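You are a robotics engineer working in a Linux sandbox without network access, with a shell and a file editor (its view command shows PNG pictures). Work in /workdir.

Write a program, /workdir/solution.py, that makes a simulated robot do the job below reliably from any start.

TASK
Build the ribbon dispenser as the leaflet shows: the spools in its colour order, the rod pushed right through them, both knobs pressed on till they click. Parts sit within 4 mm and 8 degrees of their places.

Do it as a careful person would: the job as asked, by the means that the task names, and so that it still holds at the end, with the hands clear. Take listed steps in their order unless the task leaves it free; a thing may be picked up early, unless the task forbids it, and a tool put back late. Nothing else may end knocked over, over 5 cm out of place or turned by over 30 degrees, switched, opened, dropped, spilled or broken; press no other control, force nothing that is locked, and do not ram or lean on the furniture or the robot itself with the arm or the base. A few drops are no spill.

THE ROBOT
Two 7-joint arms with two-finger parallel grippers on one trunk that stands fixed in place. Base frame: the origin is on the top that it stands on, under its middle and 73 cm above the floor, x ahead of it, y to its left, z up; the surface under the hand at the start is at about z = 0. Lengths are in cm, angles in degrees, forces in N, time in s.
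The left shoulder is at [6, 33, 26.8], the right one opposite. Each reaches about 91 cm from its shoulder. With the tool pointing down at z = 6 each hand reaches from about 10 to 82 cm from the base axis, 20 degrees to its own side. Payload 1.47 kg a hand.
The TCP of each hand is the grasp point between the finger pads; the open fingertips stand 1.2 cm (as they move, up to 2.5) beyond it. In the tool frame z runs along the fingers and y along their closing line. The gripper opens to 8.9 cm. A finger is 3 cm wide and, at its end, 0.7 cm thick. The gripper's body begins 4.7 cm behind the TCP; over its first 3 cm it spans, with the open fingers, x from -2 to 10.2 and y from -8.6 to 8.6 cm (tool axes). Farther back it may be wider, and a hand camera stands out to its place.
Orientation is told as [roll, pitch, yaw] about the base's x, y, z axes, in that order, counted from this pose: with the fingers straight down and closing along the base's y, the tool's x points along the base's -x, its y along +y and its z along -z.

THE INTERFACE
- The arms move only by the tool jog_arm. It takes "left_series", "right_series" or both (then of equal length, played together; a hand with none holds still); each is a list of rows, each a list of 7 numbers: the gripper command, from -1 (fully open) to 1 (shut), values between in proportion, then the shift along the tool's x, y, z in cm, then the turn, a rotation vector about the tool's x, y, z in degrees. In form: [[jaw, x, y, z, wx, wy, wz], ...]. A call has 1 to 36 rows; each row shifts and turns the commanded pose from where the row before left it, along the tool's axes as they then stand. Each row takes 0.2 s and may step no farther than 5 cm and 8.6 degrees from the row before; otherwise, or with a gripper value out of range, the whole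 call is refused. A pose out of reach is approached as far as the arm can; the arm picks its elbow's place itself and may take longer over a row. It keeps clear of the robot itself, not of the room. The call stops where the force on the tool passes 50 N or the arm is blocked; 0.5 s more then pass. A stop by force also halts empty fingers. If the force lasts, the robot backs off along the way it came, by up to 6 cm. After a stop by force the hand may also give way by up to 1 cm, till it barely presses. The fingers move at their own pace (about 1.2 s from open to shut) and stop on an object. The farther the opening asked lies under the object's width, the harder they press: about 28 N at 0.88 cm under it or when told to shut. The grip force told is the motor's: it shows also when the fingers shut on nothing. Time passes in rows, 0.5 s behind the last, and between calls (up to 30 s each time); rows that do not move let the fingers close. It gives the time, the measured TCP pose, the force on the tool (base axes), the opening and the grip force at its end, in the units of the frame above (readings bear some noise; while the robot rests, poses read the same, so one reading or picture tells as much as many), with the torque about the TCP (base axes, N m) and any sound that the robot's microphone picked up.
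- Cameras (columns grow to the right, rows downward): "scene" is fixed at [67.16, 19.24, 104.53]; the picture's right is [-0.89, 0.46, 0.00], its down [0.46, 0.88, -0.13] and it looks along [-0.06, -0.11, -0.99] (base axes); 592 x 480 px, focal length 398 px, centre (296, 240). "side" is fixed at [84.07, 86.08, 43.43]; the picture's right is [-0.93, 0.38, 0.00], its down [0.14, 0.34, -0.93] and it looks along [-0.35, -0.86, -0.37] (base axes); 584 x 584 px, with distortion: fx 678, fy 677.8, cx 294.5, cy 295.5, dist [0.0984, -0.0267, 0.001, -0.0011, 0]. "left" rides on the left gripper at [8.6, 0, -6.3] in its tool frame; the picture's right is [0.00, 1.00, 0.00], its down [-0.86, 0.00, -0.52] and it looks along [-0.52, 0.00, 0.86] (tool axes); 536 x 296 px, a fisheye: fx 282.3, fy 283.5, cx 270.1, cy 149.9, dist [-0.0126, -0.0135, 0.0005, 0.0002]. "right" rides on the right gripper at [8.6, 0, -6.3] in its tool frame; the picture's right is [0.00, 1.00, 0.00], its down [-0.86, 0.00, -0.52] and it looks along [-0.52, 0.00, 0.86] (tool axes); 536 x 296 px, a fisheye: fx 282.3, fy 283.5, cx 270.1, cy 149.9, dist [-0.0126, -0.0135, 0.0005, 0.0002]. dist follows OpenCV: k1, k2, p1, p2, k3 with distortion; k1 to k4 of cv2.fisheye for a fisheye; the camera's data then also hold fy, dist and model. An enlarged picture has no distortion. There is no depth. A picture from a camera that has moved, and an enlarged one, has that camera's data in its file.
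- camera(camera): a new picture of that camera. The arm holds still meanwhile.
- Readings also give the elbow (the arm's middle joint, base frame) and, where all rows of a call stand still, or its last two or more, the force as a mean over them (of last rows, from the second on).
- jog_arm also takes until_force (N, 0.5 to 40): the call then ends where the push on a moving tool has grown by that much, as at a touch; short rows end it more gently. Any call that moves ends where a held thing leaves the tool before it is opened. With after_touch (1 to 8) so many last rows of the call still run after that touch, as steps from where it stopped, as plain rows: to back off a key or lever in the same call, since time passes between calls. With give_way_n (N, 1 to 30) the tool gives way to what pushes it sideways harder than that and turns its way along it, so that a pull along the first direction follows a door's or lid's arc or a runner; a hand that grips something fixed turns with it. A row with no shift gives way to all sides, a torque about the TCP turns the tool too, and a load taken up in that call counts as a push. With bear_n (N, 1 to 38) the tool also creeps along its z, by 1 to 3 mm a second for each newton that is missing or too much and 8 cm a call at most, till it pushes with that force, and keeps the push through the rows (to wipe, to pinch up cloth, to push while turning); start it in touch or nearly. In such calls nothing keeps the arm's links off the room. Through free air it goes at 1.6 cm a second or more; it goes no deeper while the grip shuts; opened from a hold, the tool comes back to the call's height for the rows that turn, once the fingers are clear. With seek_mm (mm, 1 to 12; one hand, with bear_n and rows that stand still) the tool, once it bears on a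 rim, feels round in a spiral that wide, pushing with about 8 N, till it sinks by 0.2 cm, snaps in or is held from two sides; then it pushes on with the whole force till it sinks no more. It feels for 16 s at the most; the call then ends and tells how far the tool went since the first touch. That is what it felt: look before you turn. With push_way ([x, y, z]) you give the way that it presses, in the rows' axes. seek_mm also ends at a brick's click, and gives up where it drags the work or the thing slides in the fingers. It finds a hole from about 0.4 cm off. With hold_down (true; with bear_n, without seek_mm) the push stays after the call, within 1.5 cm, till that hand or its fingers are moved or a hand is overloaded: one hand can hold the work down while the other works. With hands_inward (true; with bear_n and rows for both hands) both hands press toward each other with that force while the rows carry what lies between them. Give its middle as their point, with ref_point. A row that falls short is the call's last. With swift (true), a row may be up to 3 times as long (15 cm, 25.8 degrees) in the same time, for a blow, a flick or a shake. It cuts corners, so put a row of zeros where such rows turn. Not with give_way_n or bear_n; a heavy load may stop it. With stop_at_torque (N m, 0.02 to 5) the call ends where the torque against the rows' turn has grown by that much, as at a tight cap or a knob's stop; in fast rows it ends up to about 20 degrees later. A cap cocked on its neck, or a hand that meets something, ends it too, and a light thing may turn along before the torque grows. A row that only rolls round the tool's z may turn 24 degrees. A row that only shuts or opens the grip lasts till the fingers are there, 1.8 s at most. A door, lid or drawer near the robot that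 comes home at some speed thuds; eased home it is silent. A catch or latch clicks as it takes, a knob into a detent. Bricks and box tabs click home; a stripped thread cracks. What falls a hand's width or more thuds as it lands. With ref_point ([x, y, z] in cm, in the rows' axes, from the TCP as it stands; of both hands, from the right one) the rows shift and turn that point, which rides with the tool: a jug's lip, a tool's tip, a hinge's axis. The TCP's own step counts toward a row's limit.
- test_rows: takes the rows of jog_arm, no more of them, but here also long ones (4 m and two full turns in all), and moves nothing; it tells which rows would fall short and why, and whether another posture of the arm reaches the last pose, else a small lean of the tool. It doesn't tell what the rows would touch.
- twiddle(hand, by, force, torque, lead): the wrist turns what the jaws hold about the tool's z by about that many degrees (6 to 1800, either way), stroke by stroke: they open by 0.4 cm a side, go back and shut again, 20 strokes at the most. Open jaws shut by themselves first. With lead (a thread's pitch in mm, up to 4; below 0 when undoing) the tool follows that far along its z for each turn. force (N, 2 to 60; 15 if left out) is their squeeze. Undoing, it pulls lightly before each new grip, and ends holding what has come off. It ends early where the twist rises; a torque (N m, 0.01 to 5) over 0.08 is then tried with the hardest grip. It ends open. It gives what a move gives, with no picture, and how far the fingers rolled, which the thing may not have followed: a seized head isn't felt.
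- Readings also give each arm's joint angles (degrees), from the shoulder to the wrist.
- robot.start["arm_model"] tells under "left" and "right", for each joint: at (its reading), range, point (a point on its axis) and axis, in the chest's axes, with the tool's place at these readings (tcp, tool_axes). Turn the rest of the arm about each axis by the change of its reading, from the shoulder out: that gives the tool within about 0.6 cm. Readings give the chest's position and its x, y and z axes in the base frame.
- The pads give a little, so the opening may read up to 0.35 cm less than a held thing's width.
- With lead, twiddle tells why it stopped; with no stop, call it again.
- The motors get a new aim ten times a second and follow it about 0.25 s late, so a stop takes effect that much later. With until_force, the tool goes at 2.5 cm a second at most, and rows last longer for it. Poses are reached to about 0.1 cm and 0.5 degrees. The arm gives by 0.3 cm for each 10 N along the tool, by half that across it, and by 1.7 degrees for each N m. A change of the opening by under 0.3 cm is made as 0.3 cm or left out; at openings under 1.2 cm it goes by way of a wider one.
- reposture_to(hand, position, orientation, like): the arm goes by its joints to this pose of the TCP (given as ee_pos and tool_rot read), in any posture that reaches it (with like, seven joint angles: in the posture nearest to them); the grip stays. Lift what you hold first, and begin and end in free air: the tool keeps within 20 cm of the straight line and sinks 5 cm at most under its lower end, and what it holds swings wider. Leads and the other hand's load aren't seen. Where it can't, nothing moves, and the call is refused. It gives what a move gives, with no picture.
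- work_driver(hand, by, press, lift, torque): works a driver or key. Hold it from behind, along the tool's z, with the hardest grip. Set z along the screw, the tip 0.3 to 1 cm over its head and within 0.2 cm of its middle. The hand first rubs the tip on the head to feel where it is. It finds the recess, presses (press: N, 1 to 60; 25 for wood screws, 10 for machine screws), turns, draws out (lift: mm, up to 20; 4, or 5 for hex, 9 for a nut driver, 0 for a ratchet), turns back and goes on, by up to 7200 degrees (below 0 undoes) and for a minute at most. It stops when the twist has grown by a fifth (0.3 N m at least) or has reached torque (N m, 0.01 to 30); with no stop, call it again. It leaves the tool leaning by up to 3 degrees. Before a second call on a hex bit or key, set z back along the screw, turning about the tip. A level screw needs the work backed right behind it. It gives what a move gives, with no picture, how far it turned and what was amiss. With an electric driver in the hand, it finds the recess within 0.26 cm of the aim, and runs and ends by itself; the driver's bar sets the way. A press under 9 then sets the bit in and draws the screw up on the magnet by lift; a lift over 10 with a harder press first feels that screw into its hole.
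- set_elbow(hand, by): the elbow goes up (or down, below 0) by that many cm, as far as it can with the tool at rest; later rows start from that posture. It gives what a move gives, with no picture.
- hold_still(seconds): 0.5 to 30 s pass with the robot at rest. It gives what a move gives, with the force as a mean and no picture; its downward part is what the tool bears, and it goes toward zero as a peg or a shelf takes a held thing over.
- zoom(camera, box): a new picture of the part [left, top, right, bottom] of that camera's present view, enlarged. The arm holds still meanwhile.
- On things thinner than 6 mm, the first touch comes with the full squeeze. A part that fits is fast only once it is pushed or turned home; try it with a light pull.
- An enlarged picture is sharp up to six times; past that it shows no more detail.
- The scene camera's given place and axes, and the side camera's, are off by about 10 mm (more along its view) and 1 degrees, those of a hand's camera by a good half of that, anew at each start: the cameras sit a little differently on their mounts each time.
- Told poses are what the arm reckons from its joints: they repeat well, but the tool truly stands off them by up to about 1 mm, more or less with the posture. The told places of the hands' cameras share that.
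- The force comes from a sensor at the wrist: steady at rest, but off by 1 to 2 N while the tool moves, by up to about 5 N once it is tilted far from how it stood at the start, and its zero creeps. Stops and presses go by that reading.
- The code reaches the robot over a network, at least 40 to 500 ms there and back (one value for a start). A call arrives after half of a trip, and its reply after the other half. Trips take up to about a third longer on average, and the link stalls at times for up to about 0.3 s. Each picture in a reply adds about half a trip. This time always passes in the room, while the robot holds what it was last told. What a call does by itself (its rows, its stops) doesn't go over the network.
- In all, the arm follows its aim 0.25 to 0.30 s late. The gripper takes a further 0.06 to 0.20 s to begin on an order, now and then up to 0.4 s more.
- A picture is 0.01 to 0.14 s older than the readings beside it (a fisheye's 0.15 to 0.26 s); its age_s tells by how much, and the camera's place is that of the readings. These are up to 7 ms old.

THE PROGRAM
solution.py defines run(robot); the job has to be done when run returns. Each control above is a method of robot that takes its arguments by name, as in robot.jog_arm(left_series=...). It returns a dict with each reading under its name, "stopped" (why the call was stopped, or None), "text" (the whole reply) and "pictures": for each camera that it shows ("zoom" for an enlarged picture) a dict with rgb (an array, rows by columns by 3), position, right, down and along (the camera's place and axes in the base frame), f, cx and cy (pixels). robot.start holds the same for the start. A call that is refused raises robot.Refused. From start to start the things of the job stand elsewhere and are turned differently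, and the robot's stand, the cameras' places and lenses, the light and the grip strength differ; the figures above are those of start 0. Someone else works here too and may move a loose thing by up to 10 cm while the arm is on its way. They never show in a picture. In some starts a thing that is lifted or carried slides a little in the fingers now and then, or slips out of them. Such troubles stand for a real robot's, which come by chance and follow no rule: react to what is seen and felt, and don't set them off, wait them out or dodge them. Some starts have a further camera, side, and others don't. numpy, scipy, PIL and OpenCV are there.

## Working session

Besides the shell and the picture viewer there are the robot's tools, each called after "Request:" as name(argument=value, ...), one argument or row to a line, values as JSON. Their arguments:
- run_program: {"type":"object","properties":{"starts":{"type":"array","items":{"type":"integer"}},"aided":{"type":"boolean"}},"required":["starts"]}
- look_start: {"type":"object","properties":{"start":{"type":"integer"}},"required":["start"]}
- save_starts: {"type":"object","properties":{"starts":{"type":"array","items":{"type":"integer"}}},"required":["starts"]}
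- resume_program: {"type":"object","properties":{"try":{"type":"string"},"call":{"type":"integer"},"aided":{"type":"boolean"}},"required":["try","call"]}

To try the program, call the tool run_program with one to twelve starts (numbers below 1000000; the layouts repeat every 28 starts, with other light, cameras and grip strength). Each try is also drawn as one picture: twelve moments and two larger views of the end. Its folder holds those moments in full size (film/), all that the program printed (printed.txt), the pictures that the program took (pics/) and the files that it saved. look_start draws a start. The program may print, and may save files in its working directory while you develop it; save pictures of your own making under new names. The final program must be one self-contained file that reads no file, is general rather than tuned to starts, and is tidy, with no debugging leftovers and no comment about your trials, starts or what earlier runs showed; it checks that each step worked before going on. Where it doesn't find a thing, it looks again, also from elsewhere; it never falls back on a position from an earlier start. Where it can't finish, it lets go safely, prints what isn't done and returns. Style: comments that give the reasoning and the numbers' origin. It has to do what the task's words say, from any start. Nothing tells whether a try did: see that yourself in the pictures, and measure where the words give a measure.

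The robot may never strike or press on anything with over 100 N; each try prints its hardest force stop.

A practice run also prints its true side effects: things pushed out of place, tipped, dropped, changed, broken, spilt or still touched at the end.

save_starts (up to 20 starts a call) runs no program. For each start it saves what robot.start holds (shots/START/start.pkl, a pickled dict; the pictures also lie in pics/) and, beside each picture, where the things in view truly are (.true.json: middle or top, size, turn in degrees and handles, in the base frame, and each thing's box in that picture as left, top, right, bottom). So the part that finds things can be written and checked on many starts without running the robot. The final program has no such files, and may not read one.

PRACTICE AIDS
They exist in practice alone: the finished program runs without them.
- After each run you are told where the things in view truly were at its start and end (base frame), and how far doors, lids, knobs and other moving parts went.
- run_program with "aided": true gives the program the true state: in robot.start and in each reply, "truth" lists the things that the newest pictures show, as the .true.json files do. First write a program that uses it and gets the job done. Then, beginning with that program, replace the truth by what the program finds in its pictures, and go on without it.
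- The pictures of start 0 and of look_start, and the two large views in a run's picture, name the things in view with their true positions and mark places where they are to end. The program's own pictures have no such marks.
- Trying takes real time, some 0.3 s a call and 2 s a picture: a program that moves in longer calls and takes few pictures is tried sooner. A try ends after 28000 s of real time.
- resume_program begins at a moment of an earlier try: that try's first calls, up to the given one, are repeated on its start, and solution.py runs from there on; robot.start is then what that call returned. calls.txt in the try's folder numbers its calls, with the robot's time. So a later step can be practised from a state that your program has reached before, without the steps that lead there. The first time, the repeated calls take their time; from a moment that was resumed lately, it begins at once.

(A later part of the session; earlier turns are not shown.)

```bash
cd /workdir; mkdir -p v; cat > m.py <<'E'
import pickle,json,numpy as np,cv2
for g in range(0,28,12):
    ims=[]
    for s in range(g,min(28,g+12)):
        d=pickle.load(open(f'shots/{s}/start.pkl','rb'))
        im=d['pictures']['scene']['rgb'][...,::-1].copy()
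        im=cv2.resize(im,(500,400));cv2.putText(im,str(s),(5,25),0,1,(0,255,255),2)
        ims.append(im)
    while len(ims)%4: ims.append(ims[0]*0)
    cv2.imwrite(f'v/sc{g}.png',np.vstack([np.hstack(ims[i:i+4]) for i in range(0,len(ims),4)]))
for s in range(28):
    d=pickle.load(open(f'shots/{s}/start.pkl','rb'))
    print('==',s,d['left_ee_pos'],d['right_ee_pos'],d['chest position'],{c:(p['rgb'].shape,p['f'],p.get('model')) for c,p in d['pictures'].items()}, d['pictures']['scene']['position'])
    t=json.load(open(f'shots/{s}/pics/000_scene.true.json'))['things']
    print('; '.join(f"{x['name'].replace(' ribbon spool','').replace('dispenser ','')} {x['centre']} {x['yaw']} {x['tilt']}" for x in t))
E
python3 m.py
```

```text
== 0 [39.41, 34.32, 31.05] [45.99, -5.03, 36.07] [0.0, 0.01, 26.79] {'scene': ((480, 592, 3), 398.4, None), 'right': ((296, 536, 3), 282.3, 'fisheye'), 'left': ((296, 536, 3), 282.3, 'fisheye'), 'side': ((584, 584, 3), 678.0, 'radial')} [ 67.16  19.24 104.53]
end plate [44.0, -22.0, 4.7] 90.0 0; end plate [44.0, -16.0, 4.7] 90.0 0; red [57.3, -14.8, 4.0] 90.0 6; orange [57.3, 35.0, 4.0] 90.0 6; yellow [57.3, -23.2, 4.0] 90.0 6; green [57.3, 26.6, 4.0] 90.0 6; teal [57.3, -10.6, 4.0] 90.0 6; blue [57.3, 43.4, 4.0] 90.0 6; purple [57.3, -27.4, 4.0] 90.0 6; pink [57.3, 39.2, 4.0] 90.0 6; white [57.3, -19.0, 4.0] 90.0 6; black [57.3, 30.8, 4.0] 90.0 6; rod [53.9, 8.0, 3.1] 90.0 9; ribbon guide bar [60.0, 8.0, 1.6] 90.0 0; push-on knob [48.0, 30.0, 2.0] 90.0 0; push-on knob [48.0, 37.0, 2.0] 90.0 0
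== 1 [34.56, 18.44, 33.35] [36.76, -13.5, 31.0] [-0.01, -0.0, 26.8] {'scene': ((480, 592, 3), 402.7, None), 'right': ((296, 536, 3), 282.3, 'fisheye'), 'left': ((296, 536, 3), 282.3, 'fisheye'), 'side': ((584, 584, 3), 660.3, 'radial')} [ 58.59 -10.07 103.27]
end plate [44.0, -32.0, 4.7] 90.0 0; end plate [44.0, -26.0, 4.7] 90.0 0; red [57.2, -24.8, 4.0] 90.0 6; orange [57.3, 25.0, 4.0] 90.0 6; yellow [57.2, -33.2, 4.0] 90.0 6; green [57.3, 16.6, 4.0] 90.0 6; teal [57.2, -20.6, 4.0] 90.0 6; blue [57.3, 33.4, 4.0] 90.0 6; purple [57.2, -37.4, 4.0] 90.0 6; pink [57.3, 29.2, 4.0] 90.0 6; white [57.2, -29.0, 4.0] 90.0 6; black [57.3, 20.8, 4.0] 90.0 6; rod [53.9, -2.1, 3.1] 90.0 9; ribbon guide bar [60.0, -2.0, 1.6] 90.0 0; push-on knob [48.0, 20.0, 2.0] 90.0 0; push-on knob [48.0, 27.0, 2.0] 90.0 0
== 2 [42.44, 18.32, 30.01] [37.73, -10.48, 29.33] [-0.02, 0.0, 26.81] {'scene': ((480, 592, 3), 558.6, None), 'right': ((296, 536, 3), 282.3, 'fisheye'), 'left': ((296, 536, 3), 282.3, 'fisheye'), 'side': ((584, 584, 3), 513.4, 'radial')} [85.32  1.59 98.78]
end plate [44.0, -32.0, 4.7] 90.0 0; end plate [44.0, -26.0, 4.7] 90.0 0; red [57.2, -24.8, 4.0] 90.0 6; orange [57.3, 25.0, 4.0] 90.0 6; yellow [57.2, -33.2, 4.0] 90.0 6; green [57.3, 16.6, 4.0] 90.0 6; teal [57.2, -20.6, 4.0] 90.0 6; blue [57.3, 33.4, 4.0] 90.0 6; purple [57.2, -37.4, 4.0] 90.0 6; pink [57.3, 29.2, 4.0] 90.0 6; white [57.2, -29.0, 4.0] 90.0 6; black [57.3, 20.8, 4.0] 90.0 6; rod [53.9, -2.1, 3.1] 90.0 9; ribbon guide bar [60.0, -2.0, 1.6] 90.0 0; push-on knob [48.0, 20.0, 2.0] 90.0 0; push-on knob [48.0, 27.0, 2.0] 90.0 0
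== 3 [38.62, 6.64, 29.84] [40.25, -27.93, 26.52] [-0.02, -0.01, 26.81] {'scene': ((480, 592, 3), 371.3, None), 'right': ((296, 536, 3), 282.3, 'fisheye'), 'left': ((296, 536, 3), 282.3, 'fisheye'), 'side': ((584, 584, 3), 586.2, 'radial')} [ 63.28   2.09 105.95]
end plate [75.0, -41.0, 4.7] 135.0 0; end plate [70.7, -36.7, 4.7] 135.0 0; red [79.2, -26.5, 4.0] 135.0 6; orange [44.0, 8.7, 4.0] 135.0 6; yellow [85.2, -32.5, 4.0] 135.0 6; green [50.0, 2.7, 4.0] 135.0 6; teal [76.3, -23.5, 4.0] 135.0 6; blue [38.1, 14.6, 4.0] 135.0 6; purple [88.2, -35.4, 4.0] 135.0 6; pink [41.0, 11.7, 4.0] 135.0 6; white [82.2, -29.5, 4.0] 135.0 6; black [47.0, 5.7, 4.0] 135.0 6; rod [60.8, -12.8, 3.1] 135.0 9; ribbon guide bar [65.1, -8.5, 1.6] 135.0 0; push-on knob [41.0, -1.4, 2.0] 135.0 0; push-on knob [36.1, 3.5, 2.0] 135.0 0
== 4 [41.69, 20.04, 31.41] [36.99, -12.9, 35.93] [0.0, -0.01, 26.78] {'scene': ((480, 592, 3), 496.8, None), 'right': ((296, 536, 3), 282.3, 'fisheye'), 'left': ((296, 536, 3), 282.3, 'fisheye'), 'side': ((584, 584, 3), 772.6, 'radial')} [ 75.93 -28.59  96.67]
end plate [44.0, -32.0, 4.7] 90.0 0; end plate [44.0, -26.0, 4.7] 90.0 0; red [57.2, -24.8, 4.0] 90.0 6; orange [57.3, 25.0, 4.0] 90.0 6; yellow [57.2, -33.2, 4.0] 90.0 6; green [57.3, 16.6, 4.0] 90.0 6; teal [57.2, -20.6, 4.0] 90.0 6; blue [57.3, 33.4, 4.0] 90.0 6; purple [57.2, -37.4, 4.0] 90.0 6; pink [57.3, 29.2, 4.0] 90.0 6; white [57.2, -29.0, 4.0] 90.0 6; black [57.3, 20.8, 4.0] 90.0 6; rod [53.9, -2.1, 3.1] 90.0 9; ribbon guide bar [60.0, -2.0, 1.6] 90.0 0; push-on knob [48.0, 20.0, 2.0] 90.0 0; push-on knob [48.0, 27.0, 2.0] 90.0 0
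== 5 [37.14, 27.62, 35.72] [38.9, -3.99, 29.77] [0.01, 0.01, 26.8] {'scene': ((480, 592, 3), 497.4, None), 'right': ((296, 536, 3), 282.3, 'fisheye'), 'left': ((296, 536, 3), 282.3, 'fisheye'), 'side': ((584, 584, 3), 687.7, 'radial')} [ 41.52  -4.04 101.72]
end plate [44.0, -22.0, 4.7] 90.0 0; end plate [44.0, -16.0, 4.7] 90.0 0; red [57.2, -14.8, 4.0] 90.0 6; orange [57.3, 35.0, 4.0] 90.0 6; yellow [57.2, -23.2, 4.0] 90.0 6; green [57.3, 26.6, 4.0] 90.0 6; teal [57.3, -10.6, 4.0] 90.0 6; blue [57.3, 43.4, 4.0] 90.0 6; purple [57.2, -27.4, 4.0] 90.0 6; pink [57.3, 39.2, 4.0] 90.0 6; white [57.2, -19.0, 4.0] 90.0 6; black [57.3, 30.8, 4.0] 90.0 6; rod [53.9, 7.9, 3.1] 90.0 9; ribbon guide bar [60.0, 8.0, 1.6] 90.0 0; push-on knob [48.0, 30.0, 2.0] 90.0 0; push-on knob [48.0, 37.0, 2.0] 90.0 0
== 6 [40.96, 21.65, 28.71] [42.66, -18.01, 28.55] [0.0, -0.0, 26.82] {'scene': ((480, 592, 3), 553.8, None), 'right': ((296, 536, 3), 282.3, 'fisheye'), 'left': ((296, 536, 3), 282.3, 'fisheye'), 'side': ((584, 584, 3), 640.3, 'radial')} [ 73.57   0.49 102.66]
end plate [44.0, -32.0, 4.7] 90.0 0; end plate [44.0, -26.0, 4.7] 90.0 0; red [57.2, -24.8, 4.0] 90.0 6; orange [57.3, 25.0, 4.0] 90.0 6; yellow [57.2, -33.2, 4.0] 90.0 6; green [57.3, 16.6, 4.0] 90.0 6; teal [57.2, -20.6, 4.0] 90.0 6; blue [57.3, 33.4, 4.0] 90.0 6; purple [57.2, -37.4, 4.0] 90.0 6; pink [57.3, 29.2, 4.0] 90.0 6; white [57.2, -29.0, 4.0] 90.0 6; black [57.3, 20.8, 4.0] 90.0 6; rod [53.9, -2.1, 3.1] 90.0 9; ribbon guide bar [60.0, -2.0, 1.6] 90.0 0; push-on knob [48.0, 20.0, 2.0] 90.0 0; push-on knob [48.0, 27.0, 2.0] 90.0 0
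== 7 [41.06, 21.36, 25.53] [44.67, -11.95, 27.65] [0.01, -0.01, 26.81] {'scene': ((480, 592, 3), 520.6, None), 'right': ((296, 536, 3), 282.3, 'fisheye'), 'left': ((296, 536, 3), 282.3, 'fisheye'), 'side': ((584, 584, 3), 648.1, 'radial')} [ 75.29 -20.58  99.8 ]
end plate [44.0, -32.0, 4.7] 90.0 0; end plate [44.0, -26.0, 4.7] 90.0 0; red [57.2, -24.8, 4.0] 90.0 6; orange [57.3, 25.0, 4.0] 90.0 6; yellow [57.2, -33.2, 4.0] 90.0 6; green [57.3, 16.6, 4.0] 90.0 6; teal [57.2, -20.6, 4.0] 90.0 6; blue [57.3, 33.4, 4.0] 90.0 6; purple [57.2, -37.4, 4.0] 90.0 6; pink [57.3, 29.2, 4.0] 90.0 6; white [57.2, -29.0, 4.0] 90.0 6; black [57.3, 20.8, 4.0] 90.0 6; rod [53.9, -2.1, 3.1] 90.0 9; ribbon guide bar [60.0, -2.0, 1.6] 90.0 0; push-on knob [48.0, 20.0, 2.0] 90.0 0; push-on knob [48.0, 27.0, 2.0] 90.0 0
== 8 [40.27, 22.83, 32.42] [42.69, -17.85, 29.82] [-0.0, 0.01, 26.81] {'scene': ((480, 592, 3), 429.8, None), 'right': ((296, 536, 3), 282.3, 'fisheye'), 'left': ((296, 536, 3), 282.3, 'fisheye'), 'side': ((584, 584, 3), 674.4, 'radial')} [78.72 13.17 99.87]
end plate [44.0, -32.0, 4.7] 90.0 0; end plate [44.0, -26.0, 4.7] 90.0 0; red [57.2, -24.8, 4.0] 90.0 6; orange [57.3, 25.0, 4.0] 90.0 6; yellow [57.2, -33.2, 4.0] 90.0 6; green [57.3, 16.6, 4.0] 90.0 6; teal [57.2, -20.6, 4.0] 90.0 6; blue [57.3, 33.4, 4.0] 90.0 6; purple [57.2, -37.4, 4.0] 90.0 6; pink [57.3, 29.2, 4.0] 90.0 6; white [57.2, -29.0, 4.0] 90.0 6; black [57.3, 20.8, 4.0] 90.0 6; rod [53.9, -2.1, 3.1] 90.0 9; ribbon guide bar [60.0, -2.0, 1.6] 90.0 0; push-on knob [48.0, 20.0, 2.0] 90.0 0; push-on knob [48.0, 27.0, 2.0] 90.0 0
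== 9 [35.32, 16.91, 35.54] [44.47, -12.85, 26.86] [0.0, -0.0, 26.79] {'scene': ((480, 592, 3), 622.1, None), 'right': ((296, 536, 3), 282.3, 'fisheye'), 'left': ((296, 536, 3), 282.3, 'fisheye'), 'side': ((584, 584, 3), 619.8, 'radial')} [ 84.76  31.8  130.44]
end plate [44.0, -32.0, 4.7] 90.0 0; end plate [44.0, -26.0, 4.7] 90.0 0; red [57.2, -24.8, 4.0] 90.0 6; orange [57.3, 25.0, 4.0] 90.0 6; yellow [57.2, -33.2, 4.0] 90.0 6; green [57.3, 16.6, 4.0] 90.0 6; teal [57.2, -20.6, 4.0] 90.0 6; blue [57.3, 33.4, 4.0] 90.0 6; purple [57.2, -37.4, 4.0] 90.0 6; pink [57.3, 29.2, 4.0] 90.0 6; white [57.2, -29.0, 4.0] 90.0 6; black [57.3, 20.8, 4.0] 90.0 6; rod [53.9, -2.1, 3.1] 90.0 9; ribbon guide bar [60.0, -2.0, 1.6] 90.0 0; push-on knob [48.0, 20.0, 2.0] 90.0 0; push-on knob [48.0, 27.0, 2.0] 90.0 0
== 10 [38.69, 6.06, 33.29] [40.76, -21.93, 26.51] [0.0, -0.0, 26.8] {'scene': ((480, 592, 3), 512.0, None), 'right': ((296, 536, 3), 282.3, 'fisheye'), 'left': ((296, 536, 3), 282.3, 'fisheye'), 'side': ((584, 584, 3), 515.9, 'radial')} [ 79.89  -7.63 100.39]
end plate [75.0, -41.0, 4.7] 135.0 0; end plate [70.7, -36.7, 4.7] 135.0 0; red [79.2, -26.5, 4.0] 135.0 6; orange [44.0, 8.7, 4.0] 135.0 6; yellow [85.2, -32.5, 4.0] 135.0 6; green [50.0, 2.7, 4.0] 135.0 6; teal [76.3, -23.5, 4.0] 135.0 6; blue [38.1, 14.6, 4.0] 135.0 6; purple [88.2, -35.4, 4.0] 135.0 6; pink [41.0, 11.7, 4.0] 135.0 6; white [82.2, -29.5, 4.0] 135.0 6; black [47.0, 5.7, 4.0] 135.0 6; rod [60.8, -12.8, 3.1] 135.0 9; ribbon guide bar [65.1, -8.5, 1.6] 135.0 0; push-on knob [41.0, -1.4, 2.0] 135.0 0; push-on knob [36.1, 3.5, 2.0] 135.0 0
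== 11 [42.54, 18.32, 29.63] [36.95, -12.92, 30.51] [-0.01, -0.0, 26.78] {'scene': ((480, 592, 3), 503.2, None), 'right': ((296, 536, 3), 282.3, 'fisheye'), 'left': ((296, 536, 3), 282.3, 'fisheye'), 'side': ((584, 584, 3), 681.1, 'radial')} [ 76.07 -14.95 103.1 ]
end plate [44.0, -32.0, 4.7] 90.0 0; end plate [44.0, -26.0, 4.7] 90.0 0; red [57.3, -24.8, 4.0] 90.0 6; orange [57.3, 25.0, 4.0] 90.0 6; yellow [57.3, -33.2, 4.0] 90.0 6; green [57.3, 16.6, 4.0] 90.0 6; teal [57.3, -20.6, 4.0] 90.0 6; blue [57.3, 33.4, 4.0] 90.0 6; purple [57.3, -37.4, 4.0] 90.0 6; pink [57.3, 29.2, 4.0] 90.0 6; white [57.3, -29.0, 4.0] 90.0 6; black [57.3, 20.8, 4.0] 90.0 6; rod [53.9, -2.0, 3.1] 90.0 9; ribbon guide bar [60.0, -2.0, 1.6] 90.0 0; push-on knob [48.0, 20.0, 2.0] 90.0 0; push-on knob [48.0, 27.0, 2.0] 90.0 0
== 12 [36.04, 15.24, 35.41] [37.8, -10.15, 31.64] [-0.01, -0.01, 26.81] {'scene': ((480, 592, 3), 491.2, None), 'right': ((296, 536, 3), 282.3, 'fisheye'), 'left': ((296, 536, 3), 282.3, 'fisheye'), 'side': ((584, 584, 3), 610.8, 'radial')} [ 87.54 -11.86  98.25]
end plate [44.0, -32.0, 4.7] 90.0 0; end plate [44.0, -26.0, 4.7] 90.0 0; red [57.2, -24.8, 4.0] 90.0 6; orange [57.3, 25.0, 4.0] 90.0 6; yellow [57.2, -33.2, 4.0] 90.0 6; green [57.3, 16.6, 4.0] 90.0 6; teal [57.2, -20.6, 4.0] 90.0 6; blue [57.3, 33.4, 4.0] 90.0 6; purple [57.2, -37.4, 4.0] 90.0 6; pink [57.3, 29.2, 4.0] 90.0 6; white [57.2, -29.0, 4.0] 90.0 6; black [57.3, 20.8, 4.0] 90.0 6; rod [53.9, -2.1, 3.1] 90.0 9; ribbon guide bar [60.0, -2.0, 1.6] 90.0 0; push-on knob [48.0, 20.0, 2.0] 90.0 0; push-on knob [48.0, 27.0, 2.0] 90.0 0
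== 13 [41.13, 21.2, 27.5] [44.27, -13.41, 29.09] [-0.0, -0.0, 26.79] {'scene': ((480, 592, 3), 399.3, None), 'right': ((296, 536, 3), 282.3, 'fisheye'), 'left': ((296, 536, 3), 282.3, 'fisheye'), 'side': ((584, 584, 3), 642.5, 'radial')} [ 70.72  14.52 102.85]
end plate [44.0, -32.0, 4.7] 90.0 0; end plate [44.0, -26.0, 4.7] 90.0 0; red [57.3, -24.8, 4.0] 90.0 6; orange [57.3, 25.0, 4.0] 90.0 6; yellow [57.3, -33.2, 4.0] 90.0 6; green [57.3, 16.6, 4.0] 90.0 6; teal [57.3, -20.6, 4.0] 90.0 6; blue [57.3, 33.4, 4.0] 90.0 6; purple [57.3, -37.4, 4.0] 90.0 6; pink [57.3, 29.2, 4.0] 90.0 6; white [57.3, -29.0, 4.0] 90.0 6; black [57.3, 20.8, 4.0] 90.0 6; rod [53.9, -2.0, 3.1] 90.0 9; ribbon guide bar [60.0, -2.0, 1.6] 90.0 0; push-on knob [48.0, 20.0, 2.0] 90.0 0; push-on knob [48.0, 27.0, 2.0] 90.0 0
== 14 [38.98, 24.98, 28.43] [38.13, -8.81, 35.2] [-0.01, -0.01, 26.79] {'scene': ((480, 592, 3), 496.3, None), 'right': ((296, 536, 3), 282.3, 'fisheye'), 'left': ((296, 536, 3), 282.3, 'fisheye'), 'side': ((584, 584, 3), 648.5, 'radial')} [ 78.21 -15.99 100.87]
end plate [44.0, -32.0, 4.7] 90.0 0; end plate [44.0, -26.0, 4.7] 90.0 0; red [57.3, -24.8, 4.0] 90.0 6; orange [57.3, 25.0, 4.0] 90.0 6; yellow [57.3, -33.2, 4.0] 90.0 6; green [57.3, 16.6, 4.0] 90.0 6; teal [57.3, -20.6, 4.0] 90.0 6; blue [57.3, 33.4, 4.0] 90.0 6; purple [57.3, -37.4, 4.0] 90.0 6; pink [57.3, 29.2, 4.0] 90.0 6; white [57.3, -29.0, 4.0] 90.0 6; black [57.3, 20.8, 4.0] 90.0 6; rod [53.9, -2.0, 3.1] 90.0 9; ribbon guide bar [60.0, -2.0, 1.6] 90.0 0; push-on knob [48.0, 20.0, 2.0] 90.0 0; push-on knob [48.0, 27.0, 2.0] 90.0 0
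== 15 [43.24, 16.51, 26.4] [39.74, -23.76, 31.22] [0.01, 0.01, 26.8] {'scene': ((480, 592, 3), 386.1, None), 'right': ((296, 536, 3), 282.3, 'fisheye'), 'left': ((296, 536, 3), 282.3, 'fisheye'), 'side': ((584, 584, 3), 646.8, 'radial')} [ 67.95  13.5  102.09]
end plate [44.0, -42.0, 4.7] 90.0 0; end plate [44.0, -36.0, 4.7] 90.0 0; red [57.2, -34.8, 4.0] 90.0 6; orange [57.3, 15.0, 4.0] 90.0 6; yellow [57.2, -43.2, 4.0] 90.0 6; green [57.3, 6.6, 4.0] 90.0 6; teal [57.2, -30.6, 4.0] 90.0 6; blue [57.3, 23.4, 4.0] 90.0 6; purple [57.2, -47.4, 4.0] 90.0 6; pink [57.3, 19.2, 4.0] 90.0 6; white [57.2, -39.0, 4.0] 90.0 6; black [57.3, 10.8, 4.0] 90.0 6; rod [53.9, -12.1, 3.1] 90.0 9; ribbon guide bar [60.0, -12.0, 1.6] 90.0 0; push-on knob [48.0, 10.0, 2.0] 90.0 0; push-on knob [48.0, 17.0, 2.0] 90.0 0
== 16 [34.53, 18.43, 34.46] [45.04, -10.52, 25.66] [0.01, 0.0, 26.81] {'scene': ((480, 592, 3), 659.4, None), 'right': ((296, 536, 3), 282.3, 'fisheye'), 'left': ((296, 536, 3), 282.3, 'fisheye'), 'side': ((584, 584, 3), 658.0, 'radial')} [ 87.78  -5.67 134.19]
end plate [44.0, -32.0, 4.7] 90.0 0; end plate [44.0, -26.0, 4.7] 90.0 0; red [57.2, -24.8, 4.0] 90.0 6; orange [57.3, 25.0, 4.0] 90.0 6; yellow [57.2, -33.2, 4.0] 90.0 6; green [57.3, 16.6, 4.0] 90.0 6; teal [57.2, -20.6, 4.0] 90.0 6; blue [57.3, 33.4, 4.0] 90.0 6; purple [57.2, -37.4, 4.0] 90.0 6; pink [57.3, 29.2, 4.0] 90.0 6; white [57.2, -29.0, 4.0] 90.0 6; black [57.3, 20.8, 4.0] 90.0 6; rod [53.9, -2.1, 3.1] 90.0 9; ribbon guide bar [60.0, -2.0, 1.6] 90.0 0; push-on knob [48.0, 20.0, 2.0] 90.0 0; push-on knob [48.0, 27.0, 2.0] 90.0 0
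== 17 [38.22, 8.32, 35.93] [42.76, -31.22, 26.62] [0.0, 0.01, 26.81] {'scene': ((480, 592, 3), 420.6, None), 'right': ((296, 536, 3), 282.3, 'fisheye'), 'left': ((296, 536, 3), 282.3, 'fisheye'), 'side': ((584, 584, 3), 588.5, 'radial')} [ 64.08 -45.23 110.77]
end plate [75.0, -41.0, 4.7] 135.0 0; end plate [70.8, -36.7, 4.7] 135.0 0; red [79.2, -26.5, 4.0] 135.0 6; orange [44.0, 8.7, 4.0] 135.0 6; yellow [85.2, -32.5, 4.0] 135.0 6; green [50.0, 2.7, 4.0] 135.0 6; teal [76.3, -23.5, 4.0] 135.0 6; blue [38.1, 14.6, 4.0] 135.0 6; purple [88.2, -35.4, 4.0] 135.0 6; pink [41.0, 11.7, 4.0] 135.0 6; white [82.2, -29.5, 4.0] 135.0 6; black [47.0, 5.7, 4.0] 135.0 6; rod [60.8, -12.8, 3.1] 135.0 9; ribbon guide bar [65.1, -8.5, 1.6] 135.0 0; push-on knob [41.0, -1.4, 2.0] 135.0 0; push-on knob [36.1, 3.5, 2.0] 135.0 0
== 18 [40.58, 22.29, 32.94] [44.36, -13.32, 26.33] [-0.0, -0.01, 26.81] {'scene': ((480, 592, 3), 413.3, None), 'right': ((296, 536, 3), 282.3, 'fisheye'), 'left': ((296, 536, 3), 282.3, 'fisheye'), 'side': ((584, 584, 3), 716.4, 'radial')} [ 70.06   6.73 104.12]
end plate [44.0, -32.0, 4.7] 90.0 0; end plate [44.0, -26.0, 4.7] 90.0 0; red [57.3, -24.8, 4.0] 90.0 6; orange [57.3, 25.0, 4.0] 90.0 6; yellow [57.3, -33.2, 4.0] 90.0 6; green [57.3, 16.6, 4.0] 90.0 6; teal [57.3, -20.6, 4.0] 90.0 6; blue [57.3, 33.4, 4.0] 90.0 6; purple [57.3, -37.4, 4.0] 90.0 6; pink [57.3, 29.2, 4.0] 90.0 6; white [57.3, -29.0, 4.0] 90.0 6; black [57.3, 20.8, 4.0] 90.0 6; rod [53.9, -2.0, 3.1] 90.0 9; ribbon guide bar [60.0, -2.0, 1.6] 90.0 0; push-on knob [48.0, 20.0, 2.0] 90.0 0; push-on knob [48.0, 27.0, 2.0] 90.0 0
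== 19 [35.88, 15.75, 34.43] [42.51, -18.33, 28.21] [-0.01, 0.01, 26.8] {'scene': ((480, 592, 3), 659.4, None), 'right': ((296, 536, 3), 282.3, 'fisheye'), 'left': ((296, 536, 3), 282.3, 'fisheye'), 'side': ((584, 584, 3), 772.6, 'radial')} [101.29  12.05 130.54]
end plate [44.0, -32.0, 4.7] 90.0 0; end plate [44.0, -26.0, 4.7] 90.0 0; red [57.2, -24.8, 4.0] 90.0 6; orange [57.3, 25.0, 4.0] 90.0 6; yellow [57.2, -33.2, 4.0] 90.0 6; green [57.3, 16.6, 4.0] 90.0 6; teal [57.2, -20.6, 4.0] 90.0 6; blue [57.3, 33.4, 4.0] 90.0 6; purple [57.2, -37.4, 4.0] 90.0 6; pink [57.3, 29.2, 4.0] 90.0 6; white [57.2, -29.0, 4.0] 90.0 6; black [57.3, 20.8, 4.0] 90.0 6; rod [53.9, -2.1, 3.1] 90.0 9; ribbon guide bar [60.0, -2.0, 1.6] 90.0 0; push-on knob [48.0, 20.0, 2.0] 90.0 0; push-on knob [48.0, 27.0, 2.0] 90.0 0
== 20 [41.04, 21.39, 29.17] [36.99, -12.89, 30.81] [0.0, 0.02, 26.82] {'scene': ((480, 592, 3), 428.6, None), 'right': ((296, 536, 3), 282.3, 'fisheye'), 'left': ((296, 536, 3), 282.3, 'fisheye'), 'side': ((584, 584, 3), 598.9, 'radial')} [ 76.93  11.13 100.25]
end plate [44.0, -32.0, 4.7] 90.0 0; end plate [44.0, -26.0, 4.7] 90.0 0; red [57.3, -24.8, 4.0] 90.0 6; orange [57.3, 25.0, 4.0] 90.0 6; yellow [57.3, -33.2, 4.0] 90.0 6; green [57.3, 16.6, 4.0] 90.0 6; teal [57.3, -20.6, 4.0] 90.0 6; blue [57.3, 33.4, 4.0] 90.0 6; purple [57.3, -37.4, 4.0] 90.0 6; pink [57.3, 29.2, 4.0] 90.0 6; white [57.3, -29.0, 4.0] 90.0 6; black [57.3, 20.8, 4.0] 90.0 6; rod [53.9, -2.0, 3.1] 90.0 9; ribbon guide bar [60.0, -2.0, 1.6] 90.0 0; push-on knob [48.0, 20.0, 2.0] 90.0 0; push-on knob [48.0, 27.0, 2.0] 90.0 0
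== 21 [46.47, 25.63, 27.09] [42.45, -18.66, 29.29] [0.01, -0.01, 26.81] {'scene': ((480, 592, 3), 431.9, None), 'right': ((296, 536, 3), 282.3, 'fisheye'), 'left': ((296, 536, 3), 282.3, 'fisheye'), 'side': ((584, 584, 3), 709.3, 'radial')} [80.43 15.01 99.88]
end plate [44.0, -32.0, 4.7] 90.0 0; end plate [44.0, -26.0, 4.7] 90.0 0; red [57.2, -24.8, 4.0] 90.0 6; orange [57.3, 25.0, 4.0] 90.0 6; yellow [57.2, -33.2, 4.0] 90.0 6; green [57.3, 16.6, 4.0] 90.0 6; teal [57.2, -20.6, 4.0] 90.0 6; blue [57.3, 33.4, 4.0] 90.0 6; purple [57.2, -37.4, 4.0] 90.0 6; pink [57.3, 29.2, 4.0] 90.0 6; white [57.2, -29.0, 4.0] 90.0 6; black [57.3, 20.8, 4.0] 90.0 6; rod [53.9, -2.1, 3.1] 90.0 9; ribbon guide bar [60.0, -2.0, 1.6] 90.0 0; push-on knob [48.0, 20.0, 2.0] 90.0 0; push-on knob [48.0, 27.0, 2.0] 90.0 0
== 22 [40.21, 38.43, 29.01] [38.93, -4.51, 29.32] [0.0, 0.01, 26.79] {'scene': ((480, 592, 3), 477.2, None), 'right': ((296, 536, 3), 282.3, 'fisheye'), 'left': ((296, 536, 3), 282.3, 'fisheye'), 'side': ((584, 584, 3), 642.9, 'radial')} [ 71.19  -3.84 102.38]
end plate [44.0, -22.0, 4.7] 90.0 0; end plate [44.0, -16.0, 4.7] 90.0 0; red [57.2, -14.8, 4.0] 90.0 6; orange [57.3, 35.0, 4.0] 90.0 6; yellow [57.2, -23.2, 4.0] 90.0 6; green [57.3, 26.6, 4.0] 90.0 6; teal [57.3, -10.6, 4.0] 90.0 6; blue [57.3, 43.4, 4.0] 90.0 6; purple [57.2, -27.4, 4.0] 90.0 6; pink [57.3, 39.2, 4.0] 90.0 6; white [57.2, -19.0, 4.0] 90.0 6; black [57.3, 30.8, 4.0] 90.0 6; rod [53.9, 7.9, 3.1] 90.0 9; ribbon guide bar [60.0, 8.0, 1.6] 90.0 0; push-on knob [48.0, 30.0, 2.0] 90.0 0; push-on knob [48.0, 37.0, 2.0] 90.0 0
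== 23 [43.51, 23.65, 27.48] [42.58, -18.06, 25.97] [0.0, 0.0, 26.83] {'scene': ((480, 592, 3), 484.1, None), 'right': ((296, 536, 3), 282.3, 'fisheye'), 'left': ((296, 536, 3), 282.3, 'fisheye'), 'side': ((584, 584, 3), 652.9, 'radial')} [ 69.21 -13.78 102.  ]
end plate [44.0, -32.0, 4.7] 90.0 0; end plate [44.0, -26.0, 4.7] 90.0 0; red [57.2, -24.8, 4.0] 90.0 6; orange [57.3, 25.0, 4.0] 90.0 6; yellow [57.2, -33.2, 4.0] 90.0 6; green [57.3, 16.6, 4.0] 90.0 6; teal [57.2, -20.6, 4.0] 90.0 6; blue [57.3, 33.4, 4.0] 90.0 6; purple [57.2, -37.4, 4.0] 90.0 6; pink [57.3, 29.2, 4.0] 90.0 6; white [57.2, -29.0, 4.0] 90.0 6; black [57.3, 20.8, 4.0] 90.0 6; rod [53.9, -2.1, 3.1] 90.0 9; ribbon guide bar [60.0, -2.0, 1.6] 90.0 0; push-on knob [48.0, 20.0, 2.0] 90.0 0; push-on knob [48.0, 27.0, 2.0] 90.0 0
== 24 [35.99, 15.37, 33.91] [43.36, -16.24, 25.35] [-0.01, 0.0, 26.81] {'scene': ((480, 592, 3), 507.6, None), 'right': ((296, 536, 3), 282.3, 'fisheye'), 'left': ((296, 536, 3), 282.3, 'fisheye'), 'side': ((584, 584, 3), 715.4, 'radial')} [ 64.34   0.81 103.33]
end plate [44.0, -32.0, 4.7] 90.0 0; end plate [44.0, -26.0, 4.7] 90.0 0; red [57.2, -24.8, 4.0] 90.0 6; orange [57.3, 25.0, 4.0] 90.0 6; yellow [57.2, -33.2, 4.0] 90.0 6; green [57.3, 16.6, 4.0] 90.0 6; teal [57.2, -20.6, 4.0] 90.0 6; blue [57.3, 33.4, 4.0] 90.0 6; purple [57.2, -37.4, 4.0] 90.0 6; pink [57.3, 29.2, 4.0] 90.0 6; white [57.2, -29.0, 4.0] 90.0 6; black [57.3, 20.8, 4.0] 90.0 6; rod [53.9, -2.1, 3.1] 90.0 9; ribbon guide bar [60.0, -2.0, 1.6] 90.0 0; push-on knob [48.0, 20.0, 2.0] 90.0 0; push-on knob [48.0, 27.0, 2.0] 90.0 0
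== 25 [39.43, 24.19, 28.33] [38.15, -8.63, 29.33] [0.01, -0.03, 26.81] {'scene': ((480, 592, 3), 491.5, None), 'right': ((296, 536, 3), 282.3, 'fisheye'), 'left': ((296, 536, 3), 282.3, 'fisheye'), 'side': ((584, 584, 3), 656.8, 'radial')} [ 71.99 -24.34 100.22]
end plate [44.0, -32.0, 4.7] 90.0 0; end plate [44.0, -26.0, 4.7] 90.0 0; red [57.3, -24.8, 4.0] 90.0 6; orange [57.3, 25.0, 4.0] 90.0 6; yellow [57.3, -33.2, 4.0] 90.0 6; green [57.3, 16.6, 4.0] 90.0 6; teal [57.3, -20.6, 4.0] 90.0 6; blue [57.3, 33.4, 4.0] 90.0 6; purple [57.3, -37.4, 4.0] 90.0 6; pink [57.3, 29.2, 4.0] 90.0 6; white [57.3, -29.0, 4.0] 90.0 6; black [57.3, 20.8, 4.0] 90.0 6; rod [53.9, -2.0, 3.1] 90.0 9; ribbon guide bar [60.0, -2.0, 1.6] 90.0 0; push-on knob [48.0, 20.0, 2.0] 90.0 0; push-on knob [48.0, 27.0, 2.0] 90.0 0
== 26 [38.56, 6.37, 30.29] [37.38, -27.32, 33.53] [-0.02, 0.01, 26.8] {'scene': ((480, 592, 3), 646.4, None), 'right': ((296, 536, 3), 282.3, 'fisheye'), 'left': ((296, 536, 3), 282.3, 'fisheye'), 'side': ((584, 584, 3), 761.5, 'radial')} [ 73.87  22.85 136.63]
end plate [75.0, -41.0, 4.7] 135.0 0; end plate [70.7, -36.7, 4.7] 135.0 0; red [79.2, -26.5, 4.0] 135.0 6; orange [44.0, 8.7, 4.0] 135.0 6; yellow [85.2, -32.5, 4.0] 135.0 6; green [50.0, 2.7, 4.0] 135.0 6; teal [76.3, -23.5, 4.0] 135.0 6; blue [38.1, 14.6, 4.0] 135.0 6; purple [88.2, -35.4, 4.0] 135.0 6; pink [41.0, 11.7, 4.0] 135.0 6; white [82.2, -29.5, 4.0] 135.0 6; black [47.0, 5.7, 4.0] 135.0 6; rod [60.8, -12.8, 3.1] 135.0 9; ribbon guide bar [65.1, -8.5, 1.6] 135.0 0; push-on knob [41.0, -1.4, 2.0] 135.0 0; push-on knob [36.1, 3.5, 2.0] 135.0 0
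== 27 [37.68, 10.35, 32.47] [41.38, -20.84, 29.53] [0.01, -0.02, 26.82] {'scene': ((480, 592, 3), 478.9, None), 'right': ((296, 536, 3), 282.3, 'fisheye'), 'left': ((296, 536, 3), 282.3, 'fisheye'), 'side': ((584, 584, 3), 772.6, 'radial')} [83.88 -0.19 98.12]
end plate [44.0, -42.0, 4.7] 90.0 0; end plate [44.0, -36.0, 4.7] 90.0 0; red [57.2, -34.8, 4.0] 90.0 6; orange [57.3, 15.0, 4.0] 90.0 6; yellow [57.2, -43.2, 4.0] 90.0 6; green [57.3, 6.6, 4.0] 90.0 6; teal [57.2, -30.6, 4.0] 90.0 6; blue [57.3, 23.4, 4.0] 90.0 6; purple [57.2, -47.4, 4.0] 90.0 6; pink [57.3, 19.2, 4.0] 90.0 6; white [57.2, -39.0, 4.0] 90.0 6; black [57.3, 10.8, 4.0] 90.0 6; rod [53.9, -12.1, 3.1] 90.0 9; ribbon guide bar [60.0, -12.0, 1.6] 90.0 0; push-on knob [48.0, 10.0, 2.0] 90.0 0; push-on knob [48.0, 17.0, 2.0] 90.0 0
```

View /workdir/v/sc0.png

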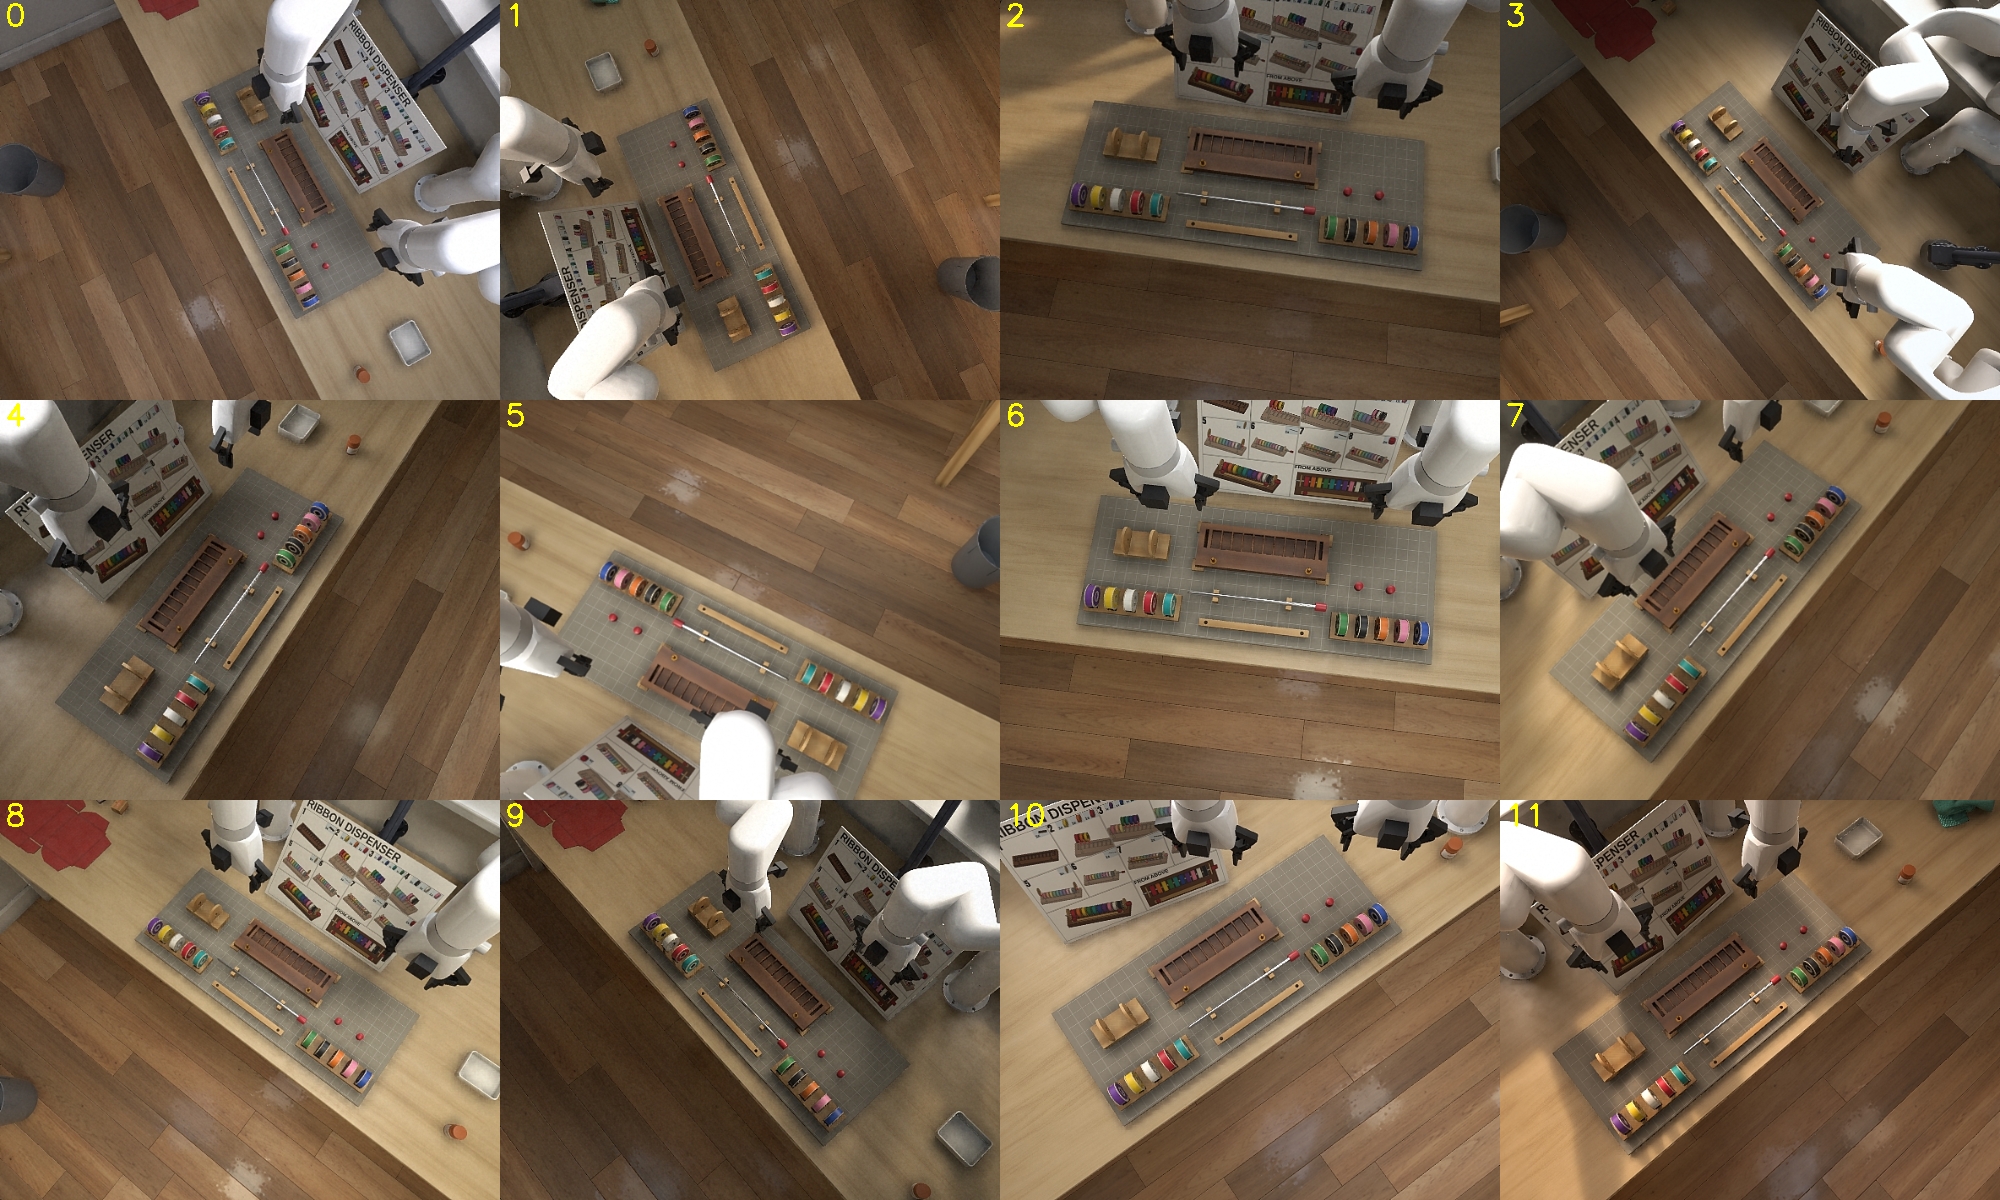

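```bash
cd /workdir; cat > lib.py <<'E'
import numpy as np, cv2, json, pickle
from scipy.spatial.transform import Rotation as Rot
R0=np.diag([-1.,1.,-1.])
def rpy(r,p,y): return Rot.from_euler('xyz',[r,p,y],degrees=True).as_matrix()@R0
class Arm:
    def __init__(s,ctx,side):
        s.c=ctx;s.side=side;s.jaw=-1;s.sync()
    def sync(s):
        r=s.c.last;s.p=np.array(r[s.side+'_ee_pos'],float);s.R=rpy(*r[s.side+'_tool_rot'])
    def rows(s,p,R,step=3.,ang=8.):
        p=np.array(p,float)
        rv=Rot.from_matrix(s.R.T@R).as_rotvec()
        n=int(max(1,np.ceil(np.linalg.norm(p-s.p)/step),np.ceil(np.degrees(np.linalg.norm(rv))/ang)))
        out=[];d=(p-s.p)/n;Rc=s.R
        for i in range(n):
            out.append([s.jaw,*(Rc.T@d),*np.degrees(rv/n)]);Rc=Rc@Rot.from_rotvec(rv/n).as_matrix()
        s.p=p;s.R=R
        return [[float(x) for x in r] for r in out]
    def go(s,p,R=None,step=3.,**k):
        rows=s.rows(p,s.R if R is None else R,step)
        for i in range(0,len(rows),36):
            r=s.c.robot.jog_arm(**{s.side+'_series':rows[i:i+36]},**k);s.c.last=r
            if r['stopped']: print('STOP',r['stopped']);s.sync();break
        print(s.side,'go',np.round(p,2),'->',r[s.side+'_ee_pos'],r[s.side+'_tool_rot'],r[s.side+'_contact_force'],r[s.side+'_joint angles'],r['t'],list(r['pictures']))
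        return r
class Ctx:
    def __init__(s,robot):
        s.robot=robot;s.last=robot.start;s.L=Arm(s,'left');s.Rr=Arm(s,'right')
E
cat lib.py > solution.py; cat >> solution.py <<'E'
def run(robot):
    c=Ctx(robot)
    L,R=c.L,c.Rr
    L.go([40,35,30],rpy(0,0,0))
    r=R.go([45,-35,30],rpy(0,0,0))
    print(r['text'])
    r=robot.camera(camera='scene'); print(r['text'], r.keys())
    robot.camera(camera='side')
    r=robot.zoom(camera='scene',box=[200,0,340,130]); print(r['text'],{k:(v if k!='rgb' else v.shape) for k,v in r['pictures']['zoom'].items()})
    R.go([45,-20,30],rpy(0,0,90))
    R.go([42,-2,25],rpy(0,0,179))
    R.go([42,-2,25],rpy(0,-25,179))
    robot.camera(camera='right')
    for b in [[100,0,270,150],[270,0,440,150],[100,146,270,296],[270,146,440,296]]:
        r=robot.zoom(camera='right',box=b);print({k:(v if k!='rgb' else v.shape) for k,v in r['pictures']['zoom'].items()})
E
```

```text
(no output)
```

Request:
run_program(
  starts=[2],
)

```text
start 2: the program ran to its end; ended at 11 s after 13 calls; force stops 0; side effects: none; picture: runs/003_start2/film.png
truly, at the start (base frame, cm): dispenser end plate middle [44.0, -32.0, 4.7], turned 90.0 degrees; dispenser end plate middle [44.0, -26.0, 4.7], turned 90.0 degrees; red ribbon spool middle [57.2, -24.8, 4.0], turned 90.0 degrees; orange ribbon spool middle [57.3, 25.0, 4.0], turned 90.0 degrees; yellow ribbon spool middle [57.2, -33.2, 4.0], turned 90.0 degrees; green ribbon spool middle [57.3, 16.6, 4.0], turned 90.0 degrees; teal ribbon spool middle [57.2, -20.6, 4.0], turned 90.0 degrees; blue ribbon spool middle [57.3, 33.4, 4.0], turned 90.0 degrees; purple ribbon spool middle [57.2, -37.4, 4.0], turned 90.0 degrees; pink ribbon spool middle [57.3, 29.2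, 4.0], turned 90.0 degrees; white ribbon spool middle [57.2, -29.0, 4.0], turned 90.0 degrees; black ribbon spool middle [57.3, 20.8, 4.0], turned 90.0 degrees; dispenser rod middle [53.9, -2.1, 3.1], turned 90.0 degrees; ribbon guide bar middle [60.0, -2.0, 1.6], turned 90.0 degrees; push-on knob middle [48.0, 20.0, 2.0], turned 90.0 degrees; push-on knob middle [48.0, 27.0, 2.0], turned 90.0 degrees
truly, at the end (base frame, cm): dispenser end plate middle [44.0, -32.0, 4.7], turned 90.0 degrees; dispenser end plate middle [44.0, -26.0, 4.7], turned 90.0 degrees; red ribbon spool middle [57.2, -24.8, 4.0], turned 90.0 degrees; orange ribbon spool middle [57.3, 25.0, 4.0], turned 90.0 degrees; yellow ribbon spool middle [57.2, -33.2, 4.0], turned 90.0 degrees; green ribbon spool middle [57.3, 16.6, 4.0], turned 90.0 degrees; teal ribbon spool middle [57.2, -20.6, 4.0], turned 90.0 degrees; blue ribbon spool middle [57.3, 33.4, 4.0], turned 90.0 degrees; purple ribbon spool middle [57.2, -37.4, 4.0], turned 90.0 degrees; pink ribbon spool middle [57.3, 29.2, 4.0], turned 90.0 degrees; white ribbon spool middle [57.2, -29.0, 4.0], turned 90.0 degrees; black ribbon spool middle [57.3, 20.8, 4.0], turned 90.0 degrees; dispenser rod middle [53.9, -2.1, 3.1], turned 90.0 degrees; ribbon guide bar middle [60.0, -2.0, 1.6], turned 90.0 degrees; push-on knob middle [48.0, 20.0, 2.0], turned 90.0 degrees; push-on knob middle [48.0, 27.0, 2.0], turned 90.0 degrees
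39.96, 34.97, 30.02]
left_tool_rot: [0.0, 0.0, -0.1]
left_contact_force: [0.1, -0.1, -0.1]
left_ft_torque: [0.0, 0.0, 0.0]
left_width: 8.87
left_gripper_force: 0.2
left_joint angles: [30.1, -31.0, -26.3, 130.4, -13.5, 78.2, -170.2]
left_elbow: [-2.4, 40.49, 54.41]
right_ee_pos: [45.06, -35.03, 29.97]
right_tool_rot: [0.1, 0.1, 0.0]
right_contact_force: [0.0, 0.1, -0.3]
right_ft_torque: [-0.04, -0.01, 0.0]
right_width: 8.87
right_gripper_force: 0.0
right_joint angles: [35.7, -20.8, -33.0, 122.3, -11.4, 75.8, -172.6]
right_elbow: [2.6, -39.02, 55.81]
right joints allow a turn about the tool's z of: [360.0, -50.0]
chest position: [-0.02, 0.0, 26.81]
chest axes: [[1.0, 0.0, 0.0], [0.0, 1.0, 0.0], [0.0, 0.0, 1.0]]
taken dict_keys(['stopped', 'text', 'taken', 'pictures'])
3.69 times; it has an f, cx and cy of its own {'position': array([85.32,  1.59, 98.78]), 'right': array([-0.1187,  0.9929,  0.    ]), 'down': array([ 0.9467,  0.1131, -0.3015]), 'along': array([-0.2993, -0.0358, -0.9535]), 'f': 2062.4, 'cx': 392.0, 'cy': 886.2, 'age_s': 0.022, 'rgb': (480, 592, 3)}
right go [ 45 -20  30] -> [45.0, -22.11, 29.87] [0.0, 0.0, 76.4] [0.1, -0.2, 0.0] [156.6, -105.6, -26.9, 110.3, -83.9, 154.0, -175.2] 8.2 []
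right go [42 -2 25] -> [45.02, -22.28, 29.95] [0.1, 0.0, 76.4] [0.0, 0.2, 0.0] [156.3, -105.5, -26.9, 110.2, -83.7, 153.9, -175.4] 9.1 []
right go [42 -2 25] -> [44.99, -22.22, 29.88] [0.1, -1.7, 76.4] [0.0, 0.2, 0.1] [158.1, -107.5, -24.2, 111.1, -85.2, 155.2, -175.3] 9.9 []
{'position': array([ 42.84, -30.73,  35.93]), 'right': array([-0.972 ,  0.2351,  0.0022]), 'down': array([0.1988, 0.8163, 0.5423]), 'along': array([ 0.1256,  0.5276, -0.8402]), 'f': 675.2, 'cx': 536.1, 'cy': 502.9, 'age_s': 0.222, 'rgb': (536, 536, 3)}
{'position': array([ 42.84, -30.73,  35.93]), 'right': array([-0.972 ,  0.2351,  0.0022]), 'down': array([0.1988, 0.8163, 0.5423]), 'along': array([ 0.1257,  0.5276, -0.8402]), 'f': 675.6, 'cx': 0.1, 'cy': 502.9, 'age_s': 0.225, 'rgb': (536, 536, 3)}
{'position': array([ 42.84, -30.73,  35.93]), 'right': array([-0.972 ,  0.2351,  0.0022]), 'down': array([0.1988, 0.8163, 0.5424]), 'along': array([ 0.1257,  0.5276, -0.8401]), 'f': 680.5, 'cx': 536.1, 'cy': 43.8, 'age_s': 0.217, 'rgb': (536, 536, 3)}
{'position': array([ 42.84, -30.73,  35.93]), 'right': array([-0.972 ,  0.2351,  0.0022]), 'down': array([0.1988, 0.8163, 0.5424]), 'along': array([ 0.1257,  0.5277, -0.8401]), 'f': 680.5, 'cx': 0.1, 'cy': 43.9, 'age_s': 0.22, 'rgb': (536, 536, 3)}
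```

```bash
cd /workdir; ls runs/003_start2 runs/003_start2/pics; cat runs/003_start2/calls.txt | cut -c1-200; cat lib.py > solution.py; cat >> solution.py <<'E'
def run(robot):
    c=Ctx(robot)
    L,R=c.L,c.Rr
    L.go([40,35,30],rpy(0,0,-30))
    R.go([45,-20,30],rpy(0,0,-90))
    R.go([42,-2,30],rpy(0,0,-180))
    R.go([38,-2,28],rpy(0,-15,-180))
    robot.camera(camera='right')
    robot.camera(camera='side')
    for y in (0,98,196):
      for x in (70,170,270,370):
        r=robot.zoom(camera='right',box=[x,y,x+100,y+100])
E
```

```text
runs/003_start2:
calls.txt
film
film.png
pics
printed.txt
solution.py

runs/003_start2/pics:
000_left.json
000_left.png
000_right.json
000_right.png
000_scene.json
000_scene.png
000_side.json
000_side.png
003_scene.json
003_scene.png
004_side.json
004_side.png
005_zoom.json
005_zoom.png
010_right.json
010_right.png
011_zoom.json
011_zoom.png
012_zoom.json
012_zoom.png
013_zoom.json
013_zoom.png
014_zoom.json
014_zoom.png
1 2.0 s jog_arm
2 4.5 s jog_arm
3 4.7 s camera
4 4.9 s camera
5 5.2 s zoom
6 8.2 s jog_arm
7 9.1 s jog_arm
8 9.9 s jog_arm
9 10.1 s camera
10 10.4 s zoom
11 10.7 s zoom
12 10.9 s zoom
13 11.2 s zoom
```

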